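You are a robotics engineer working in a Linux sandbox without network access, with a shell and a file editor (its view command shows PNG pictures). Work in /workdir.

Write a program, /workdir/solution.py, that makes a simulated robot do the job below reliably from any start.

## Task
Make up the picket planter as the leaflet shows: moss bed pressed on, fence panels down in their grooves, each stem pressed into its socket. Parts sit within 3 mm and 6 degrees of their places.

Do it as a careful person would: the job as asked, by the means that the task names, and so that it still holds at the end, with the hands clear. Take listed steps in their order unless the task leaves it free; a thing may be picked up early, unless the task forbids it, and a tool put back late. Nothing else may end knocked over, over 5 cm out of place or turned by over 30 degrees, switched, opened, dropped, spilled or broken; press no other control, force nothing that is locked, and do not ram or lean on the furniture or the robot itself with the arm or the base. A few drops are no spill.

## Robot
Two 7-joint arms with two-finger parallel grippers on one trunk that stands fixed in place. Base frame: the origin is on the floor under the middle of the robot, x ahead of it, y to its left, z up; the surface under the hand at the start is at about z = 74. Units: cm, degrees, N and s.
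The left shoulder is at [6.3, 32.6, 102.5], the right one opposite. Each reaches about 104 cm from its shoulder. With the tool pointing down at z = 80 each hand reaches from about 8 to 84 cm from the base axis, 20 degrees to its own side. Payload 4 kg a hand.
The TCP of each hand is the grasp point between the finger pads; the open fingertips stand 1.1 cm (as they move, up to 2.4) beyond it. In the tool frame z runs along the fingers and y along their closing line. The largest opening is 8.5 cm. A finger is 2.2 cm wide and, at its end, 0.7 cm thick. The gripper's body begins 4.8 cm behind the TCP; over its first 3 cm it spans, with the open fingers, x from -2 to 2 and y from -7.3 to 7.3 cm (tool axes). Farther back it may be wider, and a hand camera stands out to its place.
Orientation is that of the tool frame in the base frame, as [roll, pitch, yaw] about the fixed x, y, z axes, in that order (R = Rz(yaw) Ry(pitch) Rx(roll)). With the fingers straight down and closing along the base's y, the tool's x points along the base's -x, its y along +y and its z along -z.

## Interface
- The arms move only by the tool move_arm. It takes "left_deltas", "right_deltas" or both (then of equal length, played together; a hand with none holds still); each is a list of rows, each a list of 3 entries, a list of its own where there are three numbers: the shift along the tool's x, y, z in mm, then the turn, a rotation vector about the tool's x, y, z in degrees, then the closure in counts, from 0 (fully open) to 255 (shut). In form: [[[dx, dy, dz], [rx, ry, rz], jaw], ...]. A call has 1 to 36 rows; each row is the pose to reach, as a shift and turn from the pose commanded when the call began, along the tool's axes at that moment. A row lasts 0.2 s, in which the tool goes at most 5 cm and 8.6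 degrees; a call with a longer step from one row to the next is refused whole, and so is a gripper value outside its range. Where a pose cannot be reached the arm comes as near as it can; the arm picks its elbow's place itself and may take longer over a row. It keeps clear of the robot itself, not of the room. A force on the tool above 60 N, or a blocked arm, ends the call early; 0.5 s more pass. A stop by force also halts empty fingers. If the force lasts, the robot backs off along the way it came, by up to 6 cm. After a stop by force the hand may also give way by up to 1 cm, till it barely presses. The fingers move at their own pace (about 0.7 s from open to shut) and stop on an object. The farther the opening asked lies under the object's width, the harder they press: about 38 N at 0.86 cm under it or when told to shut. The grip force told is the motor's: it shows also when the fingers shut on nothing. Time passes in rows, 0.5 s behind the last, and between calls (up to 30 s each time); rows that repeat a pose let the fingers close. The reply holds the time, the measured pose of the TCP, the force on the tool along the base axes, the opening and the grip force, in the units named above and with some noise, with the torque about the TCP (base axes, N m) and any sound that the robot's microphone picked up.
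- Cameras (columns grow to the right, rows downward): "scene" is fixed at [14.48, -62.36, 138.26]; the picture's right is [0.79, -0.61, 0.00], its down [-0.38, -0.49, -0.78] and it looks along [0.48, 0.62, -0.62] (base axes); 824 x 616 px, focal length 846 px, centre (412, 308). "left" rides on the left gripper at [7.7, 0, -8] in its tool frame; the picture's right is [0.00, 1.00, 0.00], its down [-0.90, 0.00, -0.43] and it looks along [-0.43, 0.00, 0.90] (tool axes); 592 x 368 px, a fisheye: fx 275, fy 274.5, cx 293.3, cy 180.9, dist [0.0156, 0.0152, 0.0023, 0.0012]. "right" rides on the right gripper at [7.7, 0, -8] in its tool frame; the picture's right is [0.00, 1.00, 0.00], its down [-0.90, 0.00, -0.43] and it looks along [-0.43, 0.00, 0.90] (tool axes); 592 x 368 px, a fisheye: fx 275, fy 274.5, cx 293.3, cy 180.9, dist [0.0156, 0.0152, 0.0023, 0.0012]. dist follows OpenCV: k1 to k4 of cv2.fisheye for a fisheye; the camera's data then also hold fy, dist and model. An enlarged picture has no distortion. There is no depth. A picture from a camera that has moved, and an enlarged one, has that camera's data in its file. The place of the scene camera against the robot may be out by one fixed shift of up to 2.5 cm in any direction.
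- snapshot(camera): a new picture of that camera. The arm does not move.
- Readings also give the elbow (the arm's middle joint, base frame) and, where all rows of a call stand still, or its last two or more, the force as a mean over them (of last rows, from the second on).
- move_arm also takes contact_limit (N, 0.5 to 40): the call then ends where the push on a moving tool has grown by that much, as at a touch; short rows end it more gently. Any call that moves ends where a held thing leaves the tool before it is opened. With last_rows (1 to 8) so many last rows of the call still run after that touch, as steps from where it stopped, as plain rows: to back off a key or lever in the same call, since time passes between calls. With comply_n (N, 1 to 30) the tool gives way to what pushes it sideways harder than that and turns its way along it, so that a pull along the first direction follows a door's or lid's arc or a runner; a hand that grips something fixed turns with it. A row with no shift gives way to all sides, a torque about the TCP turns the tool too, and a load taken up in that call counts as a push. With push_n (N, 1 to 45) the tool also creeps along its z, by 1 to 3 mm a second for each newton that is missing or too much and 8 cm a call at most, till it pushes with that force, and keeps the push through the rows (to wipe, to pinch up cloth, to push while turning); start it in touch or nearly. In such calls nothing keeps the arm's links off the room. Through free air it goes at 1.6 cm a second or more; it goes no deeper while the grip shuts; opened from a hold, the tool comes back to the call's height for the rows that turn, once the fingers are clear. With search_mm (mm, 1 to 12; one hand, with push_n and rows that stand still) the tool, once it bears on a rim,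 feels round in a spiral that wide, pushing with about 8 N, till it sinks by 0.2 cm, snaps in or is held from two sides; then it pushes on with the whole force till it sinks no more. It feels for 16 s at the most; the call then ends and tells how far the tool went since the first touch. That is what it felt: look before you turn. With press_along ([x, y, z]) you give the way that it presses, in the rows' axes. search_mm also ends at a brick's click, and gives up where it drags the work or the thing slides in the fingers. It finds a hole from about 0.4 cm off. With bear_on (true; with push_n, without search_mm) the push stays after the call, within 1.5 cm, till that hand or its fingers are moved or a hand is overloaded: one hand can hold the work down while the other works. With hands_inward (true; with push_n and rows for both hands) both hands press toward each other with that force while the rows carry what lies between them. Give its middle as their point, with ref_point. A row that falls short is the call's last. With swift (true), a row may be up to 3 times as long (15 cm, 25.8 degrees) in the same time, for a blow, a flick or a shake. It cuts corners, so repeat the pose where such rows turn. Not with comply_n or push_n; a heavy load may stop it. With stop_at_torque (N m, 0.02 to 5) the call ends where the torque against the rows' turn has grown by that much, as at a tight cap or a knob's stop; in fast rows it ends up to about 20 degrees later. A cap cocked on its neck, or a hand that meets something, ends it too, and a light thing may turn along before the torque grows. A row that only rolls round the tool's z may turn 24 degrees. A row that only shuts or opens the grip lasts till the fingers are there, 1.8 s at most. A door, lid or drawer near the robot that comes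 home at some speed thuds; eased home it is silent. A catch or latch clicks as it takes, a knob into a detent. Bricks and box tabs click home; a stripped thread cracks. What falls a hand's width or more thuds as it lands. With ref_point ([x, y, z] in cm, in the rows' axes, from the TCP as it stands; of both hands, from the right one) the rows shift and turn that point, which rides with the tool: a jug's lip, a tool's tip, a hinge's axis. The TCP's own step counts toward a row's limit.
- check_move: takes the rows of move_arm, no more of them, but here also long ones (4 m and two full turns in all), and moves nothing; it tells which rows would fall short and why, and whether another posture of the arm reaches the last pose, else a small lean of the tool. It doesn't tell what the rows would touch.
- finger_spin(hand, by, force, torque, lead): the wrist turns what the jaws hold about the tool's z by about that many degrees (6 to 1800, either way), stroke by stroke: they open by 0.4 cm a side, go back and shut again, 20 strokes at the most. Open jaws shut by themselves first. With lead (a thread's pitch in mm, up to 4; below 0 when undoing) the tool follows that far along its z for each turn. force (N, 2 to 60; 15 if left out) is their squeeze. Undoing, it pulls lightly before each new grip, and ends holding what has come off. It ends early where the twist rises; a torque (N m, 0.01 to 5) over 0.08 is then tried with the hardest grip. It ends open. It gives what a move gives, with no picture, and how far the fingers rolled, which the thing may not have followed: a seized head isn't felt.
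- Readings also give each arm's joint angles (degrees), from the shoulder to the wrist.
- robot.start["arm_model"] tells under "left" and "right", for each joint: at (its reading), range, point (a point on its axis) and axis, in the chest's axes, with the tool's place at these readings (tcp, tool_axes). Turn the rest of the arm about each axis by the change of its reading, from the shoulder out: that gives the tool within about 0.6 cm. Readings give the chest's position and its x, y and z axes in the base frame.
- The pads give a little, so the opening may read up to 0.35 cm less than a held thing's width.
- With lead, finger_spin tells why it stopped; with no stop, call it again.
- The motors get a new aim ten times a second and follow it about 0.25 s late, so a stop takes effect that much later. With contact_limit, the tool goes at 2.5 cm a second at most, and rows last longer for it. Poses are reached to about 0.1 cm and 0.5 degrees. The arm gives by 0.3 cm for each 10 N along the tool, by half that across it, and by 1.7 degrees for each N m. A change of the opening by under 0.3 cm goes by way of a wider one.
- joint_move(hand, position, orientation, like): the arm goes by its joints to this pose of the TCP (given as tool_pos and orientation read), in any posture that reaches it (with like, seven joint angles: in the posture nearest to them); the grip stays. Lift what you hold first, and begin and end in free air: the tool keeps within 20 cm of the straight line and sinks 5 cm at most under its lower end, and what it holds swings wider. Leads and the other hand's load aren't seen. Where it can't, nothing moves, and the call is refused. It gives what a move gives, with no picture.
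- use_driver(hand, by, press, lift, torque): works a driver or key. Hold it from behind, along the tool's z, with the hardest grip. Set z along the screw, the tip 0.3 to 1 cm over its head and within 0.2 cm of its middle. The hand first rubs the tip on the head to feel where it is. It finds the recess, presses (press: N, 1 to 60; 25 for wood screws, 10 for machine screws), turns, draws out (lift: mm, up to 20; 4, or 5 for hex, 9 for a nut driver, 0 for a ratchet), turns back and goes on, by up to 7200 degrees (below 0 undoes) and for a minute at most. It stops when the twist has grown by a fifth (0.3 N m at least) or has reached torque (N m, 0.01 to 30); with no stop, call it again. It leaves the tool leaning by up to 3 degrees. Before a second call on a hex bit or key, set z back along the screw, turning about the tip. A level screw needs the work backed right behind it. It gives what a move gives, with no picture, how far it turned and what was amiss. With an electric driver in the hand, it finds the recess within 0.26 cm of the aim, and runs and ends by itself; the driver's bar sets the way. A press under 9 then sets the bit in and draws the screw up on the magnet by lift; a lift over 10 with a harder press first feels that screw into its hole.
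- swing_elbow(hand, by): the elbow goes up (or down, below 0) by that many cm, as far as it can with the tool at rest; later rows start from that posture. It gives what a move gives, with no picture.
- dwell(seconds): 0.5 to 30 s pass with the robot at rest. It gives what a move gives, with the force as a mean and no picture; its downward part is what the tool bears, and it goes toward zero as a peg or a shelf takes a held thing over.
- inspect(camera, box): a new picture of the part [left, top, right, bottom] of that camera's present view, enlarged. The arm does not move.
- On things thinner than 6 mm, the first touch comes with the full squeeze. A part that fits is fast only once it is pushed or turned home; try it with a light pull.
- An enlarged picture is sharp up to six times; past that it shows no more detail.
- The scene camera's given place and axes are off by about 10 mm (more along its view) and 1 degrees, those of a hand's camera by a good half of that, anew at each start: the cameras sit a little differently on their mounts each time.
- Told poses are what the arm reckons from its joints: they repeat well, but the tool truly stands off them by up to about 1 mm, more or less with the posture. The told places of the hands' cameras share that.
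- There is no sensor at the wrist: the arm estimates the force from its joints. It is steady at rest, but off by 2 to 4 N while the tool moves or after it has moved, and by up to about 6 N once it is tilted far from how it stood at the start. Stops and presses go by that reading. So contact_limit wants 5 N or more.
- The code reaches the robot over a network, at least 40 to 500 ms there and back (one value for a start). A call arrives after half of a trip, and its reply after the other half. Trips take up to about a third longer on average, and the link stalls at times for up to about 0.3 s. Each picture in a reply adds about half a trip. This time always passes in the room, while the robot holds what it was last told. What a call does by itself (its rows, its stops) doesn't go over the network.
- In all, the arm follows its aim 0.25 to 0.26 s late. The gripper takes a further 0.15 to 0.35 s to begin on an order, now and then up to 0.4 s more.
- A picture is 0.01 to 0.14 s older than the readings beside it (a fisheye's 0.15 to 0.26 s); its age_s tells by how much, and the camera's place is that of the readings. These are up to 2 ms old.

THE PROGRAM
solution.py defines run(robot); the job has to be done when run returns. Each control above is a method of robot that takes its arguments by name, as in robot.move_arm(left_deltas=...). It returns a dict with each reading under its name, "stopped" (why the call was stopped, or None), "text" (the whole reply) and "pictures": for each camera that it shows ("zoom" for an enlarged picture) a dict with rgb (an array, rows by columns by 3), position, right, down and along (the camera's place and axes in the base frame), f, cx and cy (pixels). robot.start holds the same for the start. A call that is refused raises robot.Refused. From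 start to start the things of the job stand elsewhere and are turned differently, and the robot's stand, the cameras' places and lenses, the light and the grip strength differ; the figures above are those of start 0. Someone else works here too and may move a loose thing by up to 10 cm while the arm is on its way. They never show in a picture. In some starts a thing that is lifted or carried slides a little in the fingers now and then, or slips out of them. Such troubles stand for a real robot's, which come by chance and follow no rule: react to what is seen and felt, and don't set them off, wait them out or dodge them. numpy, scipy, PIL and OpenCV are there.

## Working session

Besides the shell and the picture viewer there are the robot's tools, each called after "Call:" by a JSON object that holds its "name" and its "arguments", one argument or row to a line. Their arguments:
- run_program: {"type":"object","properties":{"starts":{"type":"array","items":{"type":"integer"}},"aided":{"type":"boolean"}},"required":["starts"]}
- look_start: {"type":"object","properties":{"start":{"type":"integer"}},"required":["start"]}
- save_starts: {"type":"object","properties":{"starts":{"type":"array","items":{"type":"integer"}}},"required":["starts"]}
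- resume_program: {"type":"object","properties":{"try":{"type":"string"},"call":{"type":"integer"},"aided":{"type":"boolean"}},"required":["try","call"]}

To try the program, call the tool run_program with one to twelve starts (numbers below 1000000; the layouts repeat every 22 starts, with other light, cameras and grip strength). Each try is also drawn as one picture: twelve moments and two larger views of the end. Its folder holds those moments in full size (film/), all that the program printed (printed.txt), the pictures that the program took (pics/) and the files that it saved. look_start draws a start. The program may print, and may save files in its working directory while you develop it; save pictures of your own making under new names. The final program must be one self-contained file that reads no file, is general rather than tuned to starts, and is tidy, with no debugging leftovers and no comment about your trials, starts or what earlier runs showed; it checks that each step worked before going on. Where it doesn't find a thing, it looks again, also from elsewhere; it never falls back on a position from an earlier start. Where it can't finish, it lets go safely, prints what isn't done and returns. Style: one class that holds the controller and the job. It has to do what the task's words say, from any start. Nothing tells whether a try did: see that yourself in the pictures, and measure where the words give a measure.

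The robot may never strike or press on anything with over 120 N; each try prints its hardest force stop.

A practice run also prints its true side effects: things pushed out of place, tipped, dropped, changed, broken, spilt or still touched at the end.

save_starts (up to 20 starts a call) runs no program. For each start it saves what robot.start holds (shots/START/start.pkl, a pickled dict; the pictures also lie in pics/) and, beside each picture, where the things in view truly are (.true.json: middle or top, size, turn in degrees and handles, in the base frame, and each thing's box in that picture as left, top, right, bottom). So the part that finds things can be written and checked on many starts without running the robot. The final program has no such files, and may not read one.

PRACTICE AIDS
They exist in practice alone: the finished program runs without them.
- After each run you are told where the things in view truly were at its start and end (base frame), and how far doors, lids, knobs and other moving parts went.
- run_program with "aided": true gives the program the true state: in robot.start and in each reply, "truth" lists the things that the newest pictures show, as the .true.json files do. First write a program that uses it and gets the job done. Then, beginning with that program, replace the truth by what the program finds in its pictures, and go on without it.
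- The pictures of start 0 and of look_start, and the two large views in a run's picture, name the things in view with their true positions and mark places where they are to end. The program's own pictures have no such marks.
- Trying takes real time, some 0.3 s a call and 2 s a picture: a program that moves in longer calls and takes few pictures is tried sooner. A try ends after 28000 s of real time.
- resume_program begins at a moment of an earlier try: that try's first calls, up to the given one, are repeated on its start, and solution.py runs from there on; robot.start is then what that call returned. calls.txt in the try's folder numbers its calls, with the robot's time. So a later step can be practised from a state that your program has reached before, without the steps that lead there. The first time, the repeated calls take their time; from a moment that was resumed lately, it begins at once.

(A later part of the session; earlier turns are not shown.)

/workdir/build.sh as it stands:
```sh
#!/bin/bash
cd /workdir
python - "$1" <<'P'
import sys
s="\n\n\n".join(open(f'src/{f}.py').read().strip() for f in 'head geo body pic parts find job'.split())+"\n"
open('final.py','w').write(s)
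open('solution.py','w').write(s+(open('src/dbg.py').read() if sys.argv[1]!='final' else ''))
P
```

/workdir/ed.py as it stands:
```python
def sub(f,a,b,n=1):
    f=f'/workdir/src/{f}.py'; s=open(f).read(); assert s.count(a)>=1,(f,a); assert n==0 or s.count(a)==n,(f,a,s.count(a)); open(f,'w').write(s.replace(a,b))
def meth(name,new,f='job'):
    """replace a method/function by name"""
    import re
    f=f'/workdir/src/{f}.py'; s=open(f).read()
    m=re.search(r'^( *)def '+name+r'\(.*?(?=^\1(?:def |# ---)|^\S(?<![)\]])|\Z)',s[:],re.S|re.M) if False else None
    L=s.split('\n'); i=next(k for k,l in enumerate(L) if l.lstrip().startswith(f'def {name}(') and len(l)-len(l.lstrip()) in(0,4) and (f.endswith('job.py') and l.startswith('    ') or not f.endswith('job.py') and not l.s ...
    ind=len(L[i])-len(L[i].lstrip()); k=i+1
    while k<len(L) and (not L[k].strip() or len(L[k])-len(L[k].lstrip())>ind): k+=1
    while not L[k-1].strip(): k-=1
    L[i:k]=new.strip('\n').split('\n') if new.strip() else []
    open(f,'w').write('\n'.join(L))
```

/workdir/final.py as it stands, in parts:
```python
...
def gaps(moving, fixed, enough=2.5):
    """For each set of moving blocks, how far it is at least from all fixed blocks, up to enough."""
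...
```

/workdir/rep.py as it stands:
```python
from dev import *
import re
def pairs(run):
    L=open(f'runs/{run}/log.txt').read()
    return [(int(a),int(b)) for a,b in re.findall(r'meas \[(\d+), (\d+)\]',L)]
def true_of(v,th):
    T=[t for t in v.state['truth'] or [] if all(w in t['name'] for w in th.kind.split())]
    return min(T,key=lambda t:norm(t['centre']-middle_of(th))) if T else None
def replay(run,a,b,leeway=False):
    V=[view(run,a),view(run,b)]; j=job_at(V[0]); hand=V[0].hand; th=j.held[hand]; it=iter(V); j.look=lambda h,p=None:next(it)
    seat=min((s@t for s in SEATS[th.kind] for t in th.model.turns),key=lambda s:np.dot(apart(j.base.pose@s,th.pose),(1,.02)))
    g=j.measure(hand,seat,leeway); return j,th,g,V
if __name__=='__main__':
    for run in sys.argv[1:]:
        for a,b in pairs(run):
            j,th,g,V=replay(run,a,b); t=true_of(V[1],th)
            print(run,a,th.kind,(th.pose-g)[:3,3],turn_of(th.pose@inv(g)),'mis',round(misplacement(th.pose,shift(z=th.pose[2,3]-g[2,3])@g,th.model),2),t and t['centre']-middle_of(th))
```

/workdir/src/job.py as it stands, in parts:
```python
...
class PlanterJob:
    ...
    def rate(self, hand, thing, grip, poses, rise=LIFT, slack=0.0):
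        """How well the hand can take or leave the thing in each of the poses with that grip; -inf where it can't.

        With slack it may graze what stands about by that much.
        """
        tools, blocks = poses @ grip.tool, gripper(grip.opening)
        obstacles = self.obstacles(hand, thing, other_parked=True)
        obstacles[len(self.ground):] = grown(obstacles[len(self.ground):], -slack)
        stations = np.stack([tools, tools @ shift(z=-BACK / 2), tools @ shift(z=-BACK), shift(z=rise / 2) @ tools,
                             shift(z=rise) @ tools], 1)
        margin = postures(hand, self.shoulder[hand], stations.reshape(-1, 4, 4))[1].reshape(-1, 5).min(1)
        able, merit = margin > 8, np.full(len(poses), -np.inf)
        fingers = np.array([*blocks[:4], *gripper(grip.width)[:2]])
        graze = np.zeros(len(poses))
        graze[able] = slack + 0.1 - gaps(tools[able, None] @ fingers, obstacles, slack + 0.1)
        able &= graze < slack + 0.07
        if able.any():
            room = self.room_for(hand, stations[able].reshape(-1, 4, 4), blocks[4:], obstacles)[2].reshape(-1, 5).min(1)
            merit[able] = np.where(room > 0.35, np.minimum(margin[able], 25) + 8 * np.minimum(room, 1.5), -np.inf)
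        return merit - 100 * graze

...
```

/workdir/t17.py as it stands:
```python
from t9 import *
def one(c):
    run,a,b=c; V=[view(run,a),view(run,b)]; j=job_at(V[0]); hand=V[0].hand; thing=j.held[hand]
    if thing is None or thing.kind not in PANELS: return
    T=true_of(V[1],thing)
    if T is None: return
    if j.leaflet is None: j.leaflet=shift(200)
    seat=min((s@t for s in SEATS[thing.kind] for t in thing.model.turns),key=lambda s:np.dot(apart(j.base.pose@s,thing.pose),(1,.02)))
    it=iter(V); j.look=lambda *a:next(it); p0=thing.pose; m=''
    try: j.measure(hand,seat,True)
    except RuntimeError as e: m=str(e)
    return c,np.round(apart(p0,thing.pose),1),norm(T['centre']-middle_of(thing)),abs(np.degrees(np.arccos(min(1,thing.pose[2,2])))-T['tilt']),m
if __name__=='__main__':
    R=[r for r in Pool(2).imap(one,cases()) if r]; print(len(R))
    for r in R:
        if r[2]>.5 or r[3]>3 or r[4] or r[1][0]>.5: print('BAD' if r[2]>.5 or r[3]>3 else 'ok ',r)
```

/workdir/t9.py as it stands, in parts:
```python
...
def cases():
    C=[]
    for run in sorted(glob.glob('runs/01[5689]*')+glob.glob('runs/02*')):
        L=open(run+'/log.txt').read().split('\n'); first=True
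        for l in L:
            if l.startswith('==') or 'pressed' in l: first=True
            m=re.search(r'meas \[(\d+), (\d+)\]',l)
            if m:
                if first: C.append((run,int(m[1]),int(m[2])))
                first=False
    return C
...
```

```bash
cd /workdir; python - <<'E'
from ed import *
sub('job',"""        graze = np.zeros(len(poses))
        graze[able] = slack + 0.1 - gaps(tools[able, None] @ fingers, obstacles, slack + 0.1)
        able &= graze < slack + 0.07
""","""        finger_room = np.zeros(len(poses))
        finger_room[able] = gaps(tools[able, None] @ fingers, obstacles, slack + 0.1)
        able &= finger_room > 0.03
""")
sub('job',"return merit - 100 * graze","return merit + 100 * (finger_room - slack)")
sub('job',"With slack it may graze what stands about by that much.","With slack it may graze what stands about by that much; the less the fingers do, the better.")
E
sed -i "s#glob.glob('runs/01\[5689\]\*')+glob.glob('runs/02\*')#glob.glob('runs/019*')+glob.glob('runs/02[0-2]*')#" t9.py
export OMP_NUM_THREADS=1; time timeout 575 python t17.py | cut -c1-200 | sed 's/np.float64//g'
```

```text
164
ok  (('runs/019_start51', 66, 67), array([0.7, 0.1]), (0.21020336599166228), (0.1393905342114776), '')
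ok  (('runs/019_start51', 72, 73), array([ 3.1, 19.1]), (0.17069911196538323), (0.08798512637027756), '')
ok  (('runs/019_start64', 42, 43), array([0.8, 0.2]), (0.21294844268785781), (0.13950784886430387), '')
BAD (('runs/019_start74', 73, 74), array([0.7, 0.2]), (0.9921104982295113), (179.76443839837702), '')
BAD (('runs/019_start74', 102, 103), array([0.2, 0.6]), (0.8723932325346284), (179.552865754518), '')
BAD (('runs/019_start74', 106, 107), array([0.1, 0.4]), (0.9603675229662229), (178.44024598573014), '')
BAD (('runs/019_start74', 114, 115), array([0.6, 2.8]), (0.6191198172396045), (175.39954018689457), '')
BAD (('runs/019_start74', 120, 121), array([0.3, 0.1]), (0.6473020692878374), (178.93302267593307), '')
BAD (('runs/019_start74', 124, 125), array([0.5, 4.9]), (0.9816215845851831), (170.0040312915581), '')
BAD (('runs/019_start74', 130, 131), array([0.1, 0.1]), (0.9130936017733935), (179.81019707838522), '')
BAD (('runs/019_start74', 134, 135), array([0. , 0.4]), (1.0114193215320906), (179.48197709095712), '')
BAD (('runs/019_start74', 138, 139), array([0. , 0.1]), (0.9961867698439449), (178.86071498439827), '')
BAD (('runs/019_start74', 161, 162), array([0.4, 0.1]), (1.0438372943326377), (179.69690390146533), '')
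BAD (('runs/019_start74', 165, 166), array([0. , 0.2]), (1.0471753460293365), (179.60805487714205), '')
BAD (('runs/019_start74', 171, 172), array([0.5, 1.8]), (1.0574008195731752), (176.22483582901336), '')
BAD (('runs/019_start74', 177, 178), array([0.1, 0.3]), (1.0241463151365024), (179.7818071390866), '')
BAD (('runs/019_start74', 181, 182), array([0.2, 1.4]), (1.0409575737572634), (177.73336585857473), '')
BAD (('runs/019_start74', 185, 186), array([0.3, 0.1]), (0.9153606297234632), (178.65319043911242), '')
BAD (('runs/019_start74', 189, 190), array([0.3, 1.5]), (0.9971117074615888), (177.56486046929928), '')
BAD (('runs/019_start74', 195, 196), array([0.2, 0.2]), (0.9843460129785961), (178.69989415766668), '')
BAD (('runs/019_start74', 229, 230), array([0.4, 1.4]), (1.807418706685328), (177.58131128079094), '')
BAD (('runs/019_start74', 235, 236), array([0.3, 0.2]), (0.7294822196377072), (178.56675830795476), '')
ok  (('runs/020_start75', 108, 109), array([0.6, 4.5]), (0.305938601225561), (0.5375007069690554), '')
ok  (('runs/020_start81', 38, 39), array([0.7, 0.3]), (0.10287019099220161), (0.10215385439039916), '')
ok  (('runs/021_start81', 53, 54), array([0.7, 0.4]), (0.12575430482448494), (0.3708469331309032), '')
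ok  (('runs/022_start90', 44, 45), array([ 2.9, 20.3]), (0.15729411474159588), (0.29407789754584357), 'the long panel has turned in the fingers')
ok  (('runs/022_start91', 33, 34), array([0.6, 0.4]), (0.1558292565632019), (0.28456980719649655), '')
real	3m57.232s
user	7m45.520s
sys	0m1.329s
```

```bash
cd /workdir; ./build.sh final; cp solution.py old/final_v2.py; md5sum solution.py; awk 'length>120' solution.py | wc -l; python -m pyflakes solution.py 2>&1 | head; grep -n "open(\|pickle\|truth\|log(" solution.py
```

```text
a6f6e7961f0fc1873cd643be0bd63cb6  solution.py
0
python3.13: No module named pyflakes
699:        grey = np.log(view.rgb.mean(-1) + 20)
```

Call:
{"name": "run_program", "arguments": {
  "starts": [105,106,107,108,109,110,111,112,113,114,115,116]
}}

```text
start 105: the program ran to its end; ended at 1001 s after 409 calls; force stops 0; side effects: none; picture: runs/026_start105/film.png
truly, at the start (base frame, cm): long fence panel middle [63.0, 40.5, 78.1], turned 0.0 degrees; long fence panel middle [63.0, 36.3, 78.1], turned 0.0 degrees; long fence panel middle [63.0, 32.1, 78.1], turned 0.0 degrees; long fence panel middle [63.0, 27.9, 78.1], turned 0.0 degrees; short fence panel middle [63.0, 23.7, 78.1], turned 0.0 degrees; short fence panel middle [63.0, 19.5, 78.1], turned 0.0 degrees; moss bed middle [77.8, 17.5, 76.9], turned -95.0 degrees; red tulip middle [68.0, -24.5, 81.7], turned -90.0 degrees; grass tuft middle [71.6, -46.1, 75.1], turned 122.0 degrees; yellow tulip middle [68.0, -31.0, 82.3], turned -90.0 degrees; yellow tulip middle [57.5, -37.5, 82.3], turned -90.0 degrees; grass tuft middle [84.9, -14.3, 75.5], turned -143.0 degrees; red tulip middle [57.5, -31.0, 81.7], turned -90.0 degrees; planter base middle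 [62.0, 0.0, 79.0], turned -90.0 degrees; planter kit board middle [66.0, 0.0, 75.4], turned -90.0 degrees
truly, at the end (base frame, cm): long fence panel middle [58.4, 7.6, 79.7], turned -90.0 degrees; long fence panel middle [58.4, -7.6, 79.7], turned -90.0 degrees; long fence panel middle [65.6, -7.6, 79.7], turned -90.0 degrees; long fence panel middle [65.6, 7.7, 79.7], turned -90.0 degrees; short fence panel middle [62.0, -15.1, 79.7], turned 0.0 degrees; short fence panel middle [62.0, 15.2, 79.7], turned 1.0 degrees; moss bed middle [62.0, 0.0, 78.5], turned -90.0 degrees; red tulip middle [62.0, -11.7, 85.1], turned -90.0 degrees; grass tuft middle [62.0, -7.0, 83.8], turned 73.0 degrees; yellow tulip middle [62.0, -2.3, 85.7], turned -89.0 degrees; yellow tulip middle [62.0, 2.4, 85.7], turned -90.0 degrees; grass tuft middle [62.0, 7.1, 83.8], turned -143.0 degrees; red tulip middle [62.0, 11.8, 85.1], turned -91.0 degrees
The planter is made up.

start 106: the program ran to its end; ended at 988 s after 406 calls; force stops 0; side effects: none; picture: runs/026_start106/film.png
truly, at the start (base frame, cm): long fence panel middle [58.0, 30.5, 78.1], turned 0.0 degrees; long fence panel middle [58.0, 26.3, 78.1], turned 0.0 degrees; long fence panel middle [58.0, 22.1, 78.1], turned 0.0 degrees; long fence panel middle [58.0, 17.9, 78.1], turned 0.0 degrees; short fence panel middle [58.0, 13.7, 78.1], turned 0.0 degrees; short fence panel middle [58.0, 9.5, 78.1], turned 0.0 degrees; moss bed middle [70.9, -16.0, 76.9], turned 73.0 degrees; red tulip middle [63.0, -34.5, 81.7], turned -90.0 degrees; grass tuft middle [59.9, -55.2, 75.7], turned 142.0 degrees; yellow tulip middle [63.0, -41.0, 82.3], turned -90.0 degrees; yellow tulip middle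 [52.5, -47.5, 82.3], turned -90.0 degrees; grass tuft middle [44.5, -51.4, 76.0], turned 70.0 degrees; red tulip middle [52.5, -41.0, 81.7], turned -90.0 degrees; planter base middle [57.0, -10.0, 79.0], turned -90.0 degrees; planter kit board middle [61.0, -10.0, 75.4], turned -90.0 degrees
truly, at the end (base frame, cm): long fence panel middle [53.5, -17.6, 79.7], turned -90.0 degrees; long fence panel middle [53.4, -2.4, 79.7], turned 90.0 degrees; long fence panel middle [60.6, -17.6, 79.7], turned -90.0 degrees; long fence panel middle [60.6, -2.4, 79.7], turned -90.0 degrees; short fence panel middle [57.0, -25.2, 79.7], turned 0.0 degrees; short fence panel middle [57.0, 5.2, 79.7], turned 0.0 degrees; moss bed middle [57.0, -10.0, 78.5], turned 90.0 degrees; red tulip middle [57.0, -21.7, 85.1], turned -88.0 degrees; grass tuft middle [57.0, -2.9, 83.8], turned -145.0 degrees; yellow tulip middle [57.0, -12.3, 85.7], turned -88.0 degrees; yellow tulip middle [57.0, -7.6, 85.7], turned -90.0 degrees; grass tuft middle [57.0, -17.0, 83.8], turned -179.0 degrees; red tulip middle [57.0, 1.8, 85.1], turned -89.0 degrees
The planter is made up.

start 107: the program ran to its end; ended at 996 s after 388 calls; force stops 0; side effects: none; picture: runs/026_start107/film.png
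truly, at the start (base frame, cm): long fence panel middle [53.0, 40.5, 78.1], turned 0.0 degrees; long fence panel middle [53.0, 36.3, 78.1], turned 0.0 degrees; long fence panel middle [53.0, 32.1, 78.1], turned 0.0 degrees; long fence panel middle [53.0, 27.9, 78.1], turned 0.0 degrees; short fence panel middle [53.0, 23.7, 78.1], turned 0.0 degrees; short fence panel middle [53.0, 19.5, 78.1], turned 0.0 degrees; moss bed middle [64.8, 5.7, 76.9], turned 108.0 degrees; red tulip middle [58.0, -24.5, 81.7], turned -90.0 degrees; grass tuft middle [41.0, -14.2, 76.3], turned -10.0 degrees; yellow tulip middle [58.0, -31.0, 82.3], turned -90.0 degrees; yellow tulip middle [47.5, -37.5, 82.3], turned -90.0 degrees; grass tuft middle [75.2, -15.5, 75.1], turned -34.0 degrees; red tulip middle [47.5, -31.0, 81.7], turned -90.0 degrees; planter base middle [52.0, 0.0, 79.0], turned -90.0 degrees; planter kit board middle [56.0, 0.0, 75.4], turned -90.0 degrees
truly, at the end (base frame, cm): long fence panel middle [48.5, 7.6, 79.7], turned 90.0 degrees; long fence panel middle [48.5, -7.6, 79.7], turned 90.0 degrees; long fence panel middle [55.7, 7.6, 79.7], turned 90.0 degrees; long fence panel middle [55.6, -7.6, 79.7], turned 90.0 degrees; short fence panel middle [52.0, 15.2, 79.7], turned 0.0 degrees; short fence panel middle [52.0, -15.2, 79.7], turned 0.0 degrees; moss bed middle [52.0, 0.0, 78.5], turned 90.0 degrees; red tulip middle [52.0, -11.8, 85.1], turned -88.0 degrees; grass tuft middle [52.0, -7.1, 83.8], turned -168.0 degrees; yellow tulip middle [52.0, -2.4, 85.7], turned -91.0 degrees; yellow tulip middle [52.0, 2.3, 85.7], turned -90.0 degrees; grass tuft middle [52.0, 7.0, 83.8], turned 178.0 degrees; red tulip middle [52.0, 11.8, 85.1], turned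 -88.0 degrees
The planter is made up.

start 108: the program ran to its end; ended at 973 s after 395 calls; force stops 0; side effects: none; picture: runs/026_start108/film.png
truly, at the start (base frame, cm): long fence panel middle [48.0, 30.5, 78.1], turned 0.0 degrees; long fence panel middle [48.0, 26.3, 78.1], turned 0.0 degrees; long fence panel middle [48.0, 22.1, 78.1], turned 0.0 degrees; long fence panel middle [48.0, 17.9, 78.1], turned 0.0 degrees; short fence panel middle [48.0, 13.7, 78.1], turned 0.0 degrees; short fence panel middle [48.0, 9.5, 78.1], turned 0.0 degrees; moss bed middle [62.5, -30.0, 76.9], turned 74.0 degrees; red tulip middle [53.0, -34.5, 81.7], turned -90.0 degrees; grass tuft middle [57.2, -54.5, 76.0], turned 164.0 degrees; yellow tulip middle [53.0, -41.0, 82.3], turned -90.0 degrees; yellow tulip middle [42.5, -47.5, 82.3], turned -90.0 degrees; grass tuft middle [35.2, -36.2, 76.0], turned 28.0 degrees; red tulip middle [42.5, -41.0, 81.7], turned -90.0 degrees; planter base middle [47.0, -10.0, 79.0], turned -90.0 degrees; planter kit board middle [51.0, -10.0, 75.4], turned -90.0 degrees; planter leaflet middle [81.3, -17.2, 87.3], turned -89.0 degrees
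truly, at the end (base frame, cm): long fence panel middle [43.4, -2.4, 79.7], turned -90.0 degrees; long fence panel middle [43.4, -17.6, 79.7], turned -90.0 degrees; long fence panel middle [50.6, -2.4, 79.7], turned -90.0 degrees; long fence panel middle [50.6, -17.6, 79.7], turned -90.0 degrees; short fence panel middle [47.0, -25.2, 79.7], turned -1.0 degrees; short fence panel middle [47.0, 5.2, 79.7], turned 0.0 degrees; moss bed middle [47.0, -10.0, 78.5], turned 90.0 degrees; red tulip middle [47.0, -21.7, 85.1], turned -88.0 degrees; grass tuft middle [47.0, -3.0, 83.8], turned -2.0 degrees; yellow tulip middle [47.0, -12.3, 85.7], turned -88.0 degrees; yellow tulip middle [47.0, -7.6, 85.7], turned -89.0 degrees; grass tuft middle [47.0, -17.0, 83.8], turned 146.0 degrees; red tulip middle [47.0, 1.8, 85.1], turned -88.0 degrees
The planter is made up.

start 109: the program ran to its end; ended at 1007 s after 386 calls; force stops 0; side effects: none; picture: runs/026_start109/film.png
truly, at the start (base frame, cm): long fence panel middle [53.0, 40.5, 78.1], turned 0.0 degrees; long fence panel middle [53.0, 36.3, 78.1], turned 0.0 degrees; long fence panel middle [53.0, 32.1, 78.1], turned 0.0 degrees; long fence panel middle [53.0, 27.9, 78.1], turned 0.0 degrees; short fence panel middle [53.0, 23.7, 78.1], turned 0.0 degrees; short fence panel middle [53.0, 19.5, 78.1], turned 0.0 degrees; moss bed middle [66.3, 3.7, 76.9], turned -74.0 degrees; red tulip middle [58.0, -24.5, 81.7], turned -90.0 degrees; grass tuft middle [71.7, -18.9, 76.3], turned 75.0 degrees; yellow tulip middle [58.0, -31.0, 82.3], turned -90.0 degrees; yellow tulip middle [47.5, -37.5, 82.3], turned -90.0 degrees; grass tuft middle [42.5, -28.8, 76.3], turned -158.0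 degrees; red tulip middle [47.5, -31.0, 81.7], turned -90.0 degrees; planter base middle [52.0, 0.0, 79.0], turned -90.0 degrees; planter kit board middle [56.0, 0.0, 75.4], turned -90.0 degrees
truly, at the end (base frame, cm): long fence panel middle [48.4, 7.6, 79.7], turned -91.0 degrees; long fence panel middle [48.2, -7.7, 79.7], turned -90.0 degrees; long fence panel middle [55.6, 7.5, 79.7], turned -90.0 degrees; long fence panel middle [55.4, -7.7, 79.7], turned -90.0 degrees; short fence panel middle [52.1, 15.2, 79.7], turned -1.0 degrees; short fence panel middle [51.7, -15.3, 79.7], turned 0.0 degrees; moss bed middle [51.9, -0.1, 78.5], turned -90.0 degrees; red tulip middle [51.8, -11.8, 85.1], turned -90.0 degrees; grass tuft middle [52.0, 6.9, 83.8], turned -37.0 degrees; yellow tulip middle [51.9, -2.4, 85.7], turned -88.0 degrees; yellow tulip middle [51.9, 2.3, 85.7], turned -90.0 degrees; grass tuft middle [51.8, -7.2, 83.9], turned 179.0 degrees; red tulip middle [52.0, 11.7, 85.1], turned -90.0 degrees
The planter is made up.

start 110: the program ran to its end; ended at 961 s after 399 calls; force stops 0; side effects: none; picture: runs/026_start110/film.png
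truly, at the start (base frame, cm): long fence panel middle [53.0, 40.5, 78.1], turned 0.0 degrees; long fence panel middle [53.0, 36.3, 78.1], turned 0.0 degrees; long fence panel middle [53.0, 32.1, 78.1], turned 0.0 degrees; long fence panel middle [53.0, 27.9, 78.1], turned 0.0 degrees; short fence panel middle [53.0, 23.7, 78.1], turned 0.0 degrees; short fence panel middle [53.0, 19.5, 78.1], turned 0.0 degrees; moss bed middle [62.6, -5.8, 76.9], turned -89.0 degrees; red tulip middle [58.0, -24.5, 81.7], turned -90.0 degrees; grass tuft middle [73.2, -20.3, 75.7], turned 143.0 degrees; yellow tulip middle [58.0, -31.0, 82.3], turned -90.0 degrees; yellow tulip middle [47.5, -37.5, 82.3], turned -90.0 degrees; grass tuft middle [41.3, -15.5, 76.0], turned 121.0 degrees; red tulip middle [47.5, -31.0, 81.7], turned -90.0 degrees; planter base middle [52.0, 0.0, 79.0], turned -90.0 degrees; planter kit board middle [56.0, 0.0, 75.4], turned -90.0 degrees
truly, at the end (base frame, cm): long fence panel middle [48.4, 7.6, 79.7], turned -90.0 degrees; long fence panel middle [48.4, -7.6, 79.7], turned -90.0 degrees; long fence panel middle [55.7, 7.7, 79.7], turned 90.0 degrees; long fence panel middle [55.6, -7.6, 79.7], turned -90.0 degrees; short fence panel middle [52.0, 15.2, 79.7], turned 0.0 degrees; short fence panel middle [52.0, -15.2, 79.7], turned 0.0 degrees; moss bed middle [52.0, 0.0, 78.5], turned -90.0 degrees; red tulip middle [52.0, -11.7, 85.1], turned -88.0 degrees; grass tuft middle [52.0, 7.1, 83.8], turned 72.0 degrees; yellow tulip middle [52.0, -2.3, 85.7], turned -74.0 degrees; yellow tulip middle [52.0, 2.4, 85.7], turned -89.0 degrees; grass tuft middle [52.0, -7.0, 83.8], turned -139.0 degrees; red tulip middle [52.0, 11.8, 85.1], turned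 -89.0 degrees
The planter is made up.

start 111: the program ran to its end; ended at 950 s after 385 calls; force stops 0; side effects: none; picture: runs/026_start111/film.png
truly, at the start (base frame, cm): long fence panel middle [53.0, 35.5, 78.1], turned 0.0 degrees; long fence panel middle [53.0, 31.3, 78.1], turned 0.0 degrees; long fence panel middle [53.0, 27.1, 78.1], turned 0.0 degrees; long fence panel middle [53.0, 22.9, 78.1], turned 0.0 degrees; short fence panel middle [53.0, 18.7, 78.1], turned 0.0 degrees; short fence panel middle [53.0, 14.5, 78.1], turned 0.0 degrees; moss bed middle [66.7, -4.5, 76.9], turned -102.0 degrees; red tulip middle [58.0, -29.5, 81.7], turned -90.0 degrees; grass tuft middle [39.3, -14.2, 76.0], turned 151.0 degrees; yellow tulip middle [58.0, -36.0, 82.3], turned -90.0 degrees; yellow tulip middle [47.5, -42.5, 82.3], turned -90.0 degrees; grass tuft middle [38.4, -49.3, 75.1], turned 61.0 degrees; red tulip middle [47.5, -36.0, 81.7], turned -90.0 degrees; planter base middle [52.0, -5.0, 79.0], turned -90.0 degrees; planter kit board middle [56.0, -5.0, 75.4], turned -90.0 degrees
truly, at the end (base frame, cm): long fence panel middle [48.4, 2.7, 79.7], turned -90.0 degrees; long fence panel middle [48.5, -12.6, 79.7], turned -90.0 degrees; long fence panel middle [55.6, 2.7, 79.7], turned -90.0 degrees; long fence panel middle [55.6, -12.5, 79.7], turned -90.0 degrees; short fence panel middle [52.0, -20.2, 79.7], turned 0.0 degrees; short fence panel middle [52.0, 10.3, 79.7], turned 0.0 degrees; moss bed middle [52.0, -5.0, 78.5], turned -90.0 degrees; red tulip middle [52.1, -16.7, 85.1], turned -89.0 degrees; grass tuft middle [52.0, 2.1, 83.8], turned 26.0 degrees; yellow tulip middle [52.0, -7.3, 85.7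], turned -90.0 degrees; yellow tulip middle [52.0, -2.6, 85.7], turned -90.0 degrees; grass tuft middle [52.0, -12.0, 83.8], turned 62.0 degrees; red tulip middle [52.0, 6.8, 85.1], turned -89.0 degrees
The planter is made up.

start 112: the program ran to its end; ended at 1175 s after 515 calls; force stops 0; side effects: none; picture: runs/026_start112/film.png
truly, at the start (base frame, cm): long fence panel middle [58.0, 40.5, 78.1], turned 0.0 degrees; long fence panel middle [58.0, 36.3, 78.1], turned 0.0 degrees; long fence panel middle [58.0, 32.1, 78.1], turned 0.0 degrees; long fence panel middle [58.0, 27.9, 78.1], turned 0.0 degrees; short fence panel middle [58.0, 23.7, 78.1], turned 0.0 degrees; short fence panel middle [58.0, 19.5, 78.1], turned 0.0 degrees; moss bed middle [66.9, -5.3, 76.9], turned 93.0 degrees; red tulip middle [63.0, -24.5, 81.7], turned -90.0 degrees; grass tuft middle [49.8, -21.9, 76.3], turned -169.0 degrees; yellow tulip middle [63.0, -31.0, 82.3], turned -90.0 degrees; yellow tulip middle [52.5, -37.5, 82.3], turned -90.0 degrees; grass tuft middle [52.3, -44.0, 76.0], turned -130.0 degrees; red tulip middle [52.5, -31.0, 81.7], turned -90.0 degrees; planter base middle [57.0, 0.0, 79.0], turned -90.0 degrees; planter kit board middle [61.0, 0.0, 75.4], turned -90.0 degrees
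truly, at the end (base frame, cm): long fence panel middle [53.5, 7.6, 79.7], turned -90.0 degrees; long fence panel middle [53.5, -7.7, 79.7], turned 90.0 degrees; long fence panel middle [60.6, 7.6, 79.7], turned 90.0 degrees; long fence panel middle [60.6, -7.6, 79.7], turned -90.0 degrees; short fence panel middle [57.0, -15.2, 79.7], turned 0.0 degrees; short fence panel middle [57.0, 15.2, 79.7], turned 1.0 degrees; moss bed middle [57.0, 0.0, 78.5], turned 90.0 degrees; red tulip middle [57.0, -11.8, 85.1], turned -90.0 degrees; grass tuft middle [57.0, -7.1, 83.8], turned -178.0 degrees; yellow tulip middle [57.0, -2.4, 85.7], turned -91.0 degrees; yellow tulip middle [57.0, 2.3, 85.7], turned -90.0 degrees; grass tuft middle [57.0, 7.0, 83.8], turned 13.0 degrees; red tulip middle [57.1, 11.8, 85.1], turned -90.0 degrees
Setback: the long panel slipped out of the fingers.
Setback: the long panel slipped out of the fingers.
The planter is made up.

start 113: the program ran to its end; ended at 1057 s after 442 calls; force stops 0; side effects: none; picture: runs/026_start113/film.png
truly, at the start (base frame, cm): long fence panel middle [58.0, 30.5, 78.1], turned 0.0 degrees; long fence panel middle [58.0, 26.3, 78.1], turned 0.0 degrees; long fence panel middle [58.0, 22.1, 78.1], turned 0.0 degrees; long fence panel middle [58.0, 17.9, 78.1], turned 0.0 degrees; short fence panel middle [58.0, 13.7, 78.1], turned 0.0 degrees; short fence panel middle [58.0, 9.5, 78.1], turned 0.0 degrees; moss bed middle [68.5, -10.0, 76.9], turned -90.0 degrees; red tulip middle [63.0, -34.5, 81.7], turned -90.0 degrees; grass tuft middle [51.8, -30.1, 76.3], turned -87.0 degrees; yellow tulip middle [63.0, -41.0, 82.3], turned -90.0 degrees; yellow tulip middle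 [52.5, -47.5, 82.3], turned -90.0 degrees; grass tuft middle [82.7, -20.3, 75.1], turned 122.0 degrees; red tulip middle [52.5, -41.0, 81.7], turned -90.0 degrees; planter base middle [57.0, -10.0, 79.0], turned -90.0 degrees; planter kit board middle [61.0, -10.0, 75.4], turned -90.0 degrees
truly, at the end (base frame, cm): long fence panel middle [53.4, -17.6, 79.7], turned -90.0 degrees; long fence panel middle [53.5, -2.3, 79.7], turned -90.0 degrees; long fence panel middle [60.7, -17.6, 79.7], turned -90.0 degrees; long fence panel middle [60.6, -2.3, 79.7], turned -90.0 degrees; short fence panel middle [57.0, -25.2, 79.7], turned 1.0 degrees; short fence panel middle [57.0, 5.3, 79.7], turned 1.0 degrees; moss bed middle [57.0, -10.0, 78.5], turned -90.0 degrees; red tulip middle [57.0, -21.7, 85.1], turned -89.0 degrees; grass tuft middle [57.0, -2.9, 83.8], turned -1.0 degrees; yellow tulip middle [57.0, -12.3, 85.7], turned -89.0 degrees; yellow tulip middle [57.0, -7.6, 85.7], turned -91.0 degrees; grass tuft middle [57.0, -17.0, 83.8], turned 142.0 degrees; red tulip middle [57.0, 1.8, 85.1], turned -90.0 degrees
Setback: no grass tuft can be taken.
The planter is made up.

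start 114: the program ran to its end; ended at 941 s after 395 calls; force stops 0; side effects: none; picture: runs/026_start114/film.png
truly, at the start (base frame, cm): long fence panel middle [53.0, 35.5, 78.1], turned 0.0 degrees; long fence panel middle [53.0, 31.3, 78.1], turned 0.0 degrees; long fence panel middle [53.0, 27.1, 78.1], turned 0.0 degrees; long fence panel middle [53.0, 22.9, 78.1], turned 0.0 degrees; short fence panel middle [53.0, 18.7, 78.1], turned 0.0 degrees; short fence panel middle [53.0, 14.5, 78.1], turned 0.0 degrees; moss bed middle [70.7, -4.6, 76.9], turned 92.0 degrees; red tulip middle [58.0, -29.5, 81.7], turned -90.0 degrees; grass tuft middle [68.4, -39.7, 76.3], turned -106.0 degrees; yellow tulip middle [58.0, -36.0, 82.3], turned -90.0 degrees; yellow tulip middle [47.5, -42.5, 82.3], turned -90.0 degrees; grass tuft middle [60.3, -24.9, 76.3], turned -125.0 degrees; red tulip middle [47.5, -36.0, 81.7], turned -90.0 degrees; planter base middle [52.0, -5.0, 79.0], turned -90.0 degrees; planter kit board middle [56.0, -5.0, 75.4], turned -90.0 degrees; planter leaflet middle [90.3, 2.1, 87.3], turned -75.0 degrees
truly, at the end (base frame, cm): long fence panel middle [48.4, 2.6, 79.7], turned -90.0 degrees; long fence panel middle [48.4, -12.6, 79.7], turned 90.0 degrees; long fence panel middle [55.6, 2.6, 79.7], turned -90.0 degrees; long fence panel middle [55.6, -12.6, 79.7], turned -90.0 degrees; short fence panel middle [52.0, -20.2, 79.7], turned 0.0 degrees; short fence panel middle [52.0, 10.2, 79.7], turned 1.0 degrees; moss bed middle [52.0, -5.0, 78.5], turned 90.0 degrees; red tulip middle [52.0, -16.7, 85.1], turned -89.0 degrees; grass tuft middle [52.0, -12.0, 83.8], turned 180.0 degrees; yellow tulip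 middle [52.0, -7.3, 85.7], turned -91.0 degrees; yellow tulip middle [52.0, -2.6, 85.7], turned -89.0 degrees; grass tuft middle [52.0, 2.1, 83.8], turned -39.0 degrees; red tulip middle [52.0, 6.8, 85.1], turned -88.0 degrees
The planter is made up.

start 115: the program ran to its end; ended at 1048 s after 401 calls; force stops 0; side effects: none; picture: runs/026_start115/film.png
truly, at the start (base frame, cm): long fence panel middle [53.0, 30.5, 78.1], turned 0.0 degrees; long fence panel middle [53.0, 26.3, 78.1], turned 0.0 degrees; long fence panel middle [53.0, 22.1, 78.1], turned 0.0 degrees; long fence panel middle [53.0, 17.9, 78.1], turned 0.0 degrees; short fence panel middle [53.0, 13.7, 78.1], turned 0.0 degrees; short fence panel middle [53.0, 9.5, 78.1], turned 0.0 degrees; moss bed middle [66.0, -1.9, 76.9], turned -68.0 degrees; red tulip middle [58.0, -34.5, 81.7], turned -90.0 degrees; grass tuft middle [39.9, -27.7, 76.0], turned 36.0 degrees; yellow tulip middle [58.0, -41.0, 82.3], turned -90.0 degrees; yellow tulip middle [47.5, -47.5, 82.3], turned -90.0 degrees; grass tuft middle [60.3, -50.4, 76.3], turned -60.0 degrees; red tulip middle [47.5, -41.0, 81.7], turned -90.0 degrees; planter base middle [52.0, -10.0, 79.0], turned -90.0 degrees; planter kit board middle [56.0, -10.0, 75.4], turned -90.0 degrees
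truly, at the end (base frame, cm): long fence panel middle [48.4, -2.4, 79.7], turned -90.0 degrees; long fence panel middle [48.4, -17.6, 79.7], turned -90.0 degrees; long fence panel middle [55.7, -17.5, 79.7], turned -90.0 degrees; long fence panel middle [55.6, -2.4, 79.7], turned -90.0 degrees; short fence panel middle [52.1, -25.1, 79.7], turned 0.0 degrees; short fence panel middle [52.0, 5.2, 79.7], turned 1.0 degrees; moss bed middle [52.0, -10.0, 78.5], turned -90.0 degrees; red tulip middle [52.1, -21.7, 85.1], turned -88.0 degrees; grass tuft middle [52.0, -2.9, 83.8], turned 1.0 degrees; yellow tulip middle [52.0, -12.3, 85.7], turned -89.0 degrees; yellow tulip middle [52.0, -7.6, 85.7], turned -90.0 degrees; grass tuft middle [52.1, -17.0, 83.8], turned 180.0 degrees; red tulip middle [52.0, 1.8, 85.1], turned -88.0 degrees
The planter is made up.

start 116: the program ran to its end; ended at 1086 s after 453 calls; force stops 0; side effects: none; picture: runs/026_start116/film.png
truly, at the start (base frame, cm): long fence panel middle [43.0, 30.5, 78.1], turned 0.0 degrees; long fence panel middle [43.0, 26.3, 78.1], turned 0.0 degrees; long fence panel middle [43.0, 22.1, 78.1], turned 0.0 degrees; long fence panel middle [43.0, 17.9, 78.1], turned 0.0 degrees; short fence panel middle [43.0, 13.7, 78.1], turned 0.0 degrees; short fence panel middle [43.0, 9.5, 78.1], turned 0.0 degrees; moss bed middle [58.2, 0.5, 76.9], turned -67.0 degrees; red tulip middle [48.0, -34.5, 81.7], turned -90.0 degrees; grass tuft middle [50.4, -51.0, 76.3], turned -42.0 degrees; yellow tulip middle [48.0, -41.0, 82.3], turned -90.0 degrees; yellow tulip middle [37.5, -47.5, 82.3], turned -90.0 degrees; grass tuft middle [43.5, -53.8, 76.0], turned -137.0 degrees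; red tulip middle [37.5, -41.0, 81.7], turned -90.0 degrees; planter base middle [42.0, -10.0, 79.0], turned -90.0 degrees; planter kit board middle [46.0, -10.0, 75.4], turned -90.0 degrees
truly, at the end (base frame, cm): long fence panel middle [38.5, -2.4, 79.7], turned -90.0 degrees; long fence panel middle [38.4, -17.6, 79.7], turned -90.0 degrees; long fence panel middle [45.6, -2.4, 79.7], turned -90.0 degrees; long fence panel middle [45.7, -17.6, 79.7], turned -90.0 degrees; short fence panel middle [42.0, 5.3, 79.7], turned 0.0 degrees; short fence panel middle [42.0, -25.2, 79.7], turned 1.0 degrees; moss bed middle [42.0, -10.0, 78.5], turned -90.0 degrees; red tulip middle [42.0, -21.7, 85.1], turned -89.0 degrees; grass tuft middle [42.0, -17.0, 83.8], turned -177.0 degrees; yellow tulip middle [42.0, -12.3, 85.7], turned -90.0 degrees; yellow tulip middle [42.0, -7.6, 85.7], turned -89.0 degrees; grass tuft middle [42.0, -2.9, 83.8], turned 11.0 degrees; red tulip middle [42.1, 1.8, 85.1], turned -75.0 degrees
Setback: the long panel slipped out of the fingers.
The planter is made up.
```

```bash
cd /workdir && md5sum solution.py final.py old/final_v2.py && wc -l solution.py && ls runs | tail -15 && ls runs/026_start112
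```

```text
a6f6e7961f0fc1873cd643be0bd63cb6  solution.py
a6f6e7961f0fc1873cd643be0bd63cb6  final.py
a6f6e7961f0fc1873cd643be0bd63cb6  old/final_v2.py
1661 solution.py
025_start53
025_start75
025_start97
026_start105
026_start106
026_start107
026_start108
026_start109
026_start110
026_start111
026_start112
026_start113
026_start114
026_start115
026_start116
calls.txt
film
film.png
pics
printed.txt
solution.py
```

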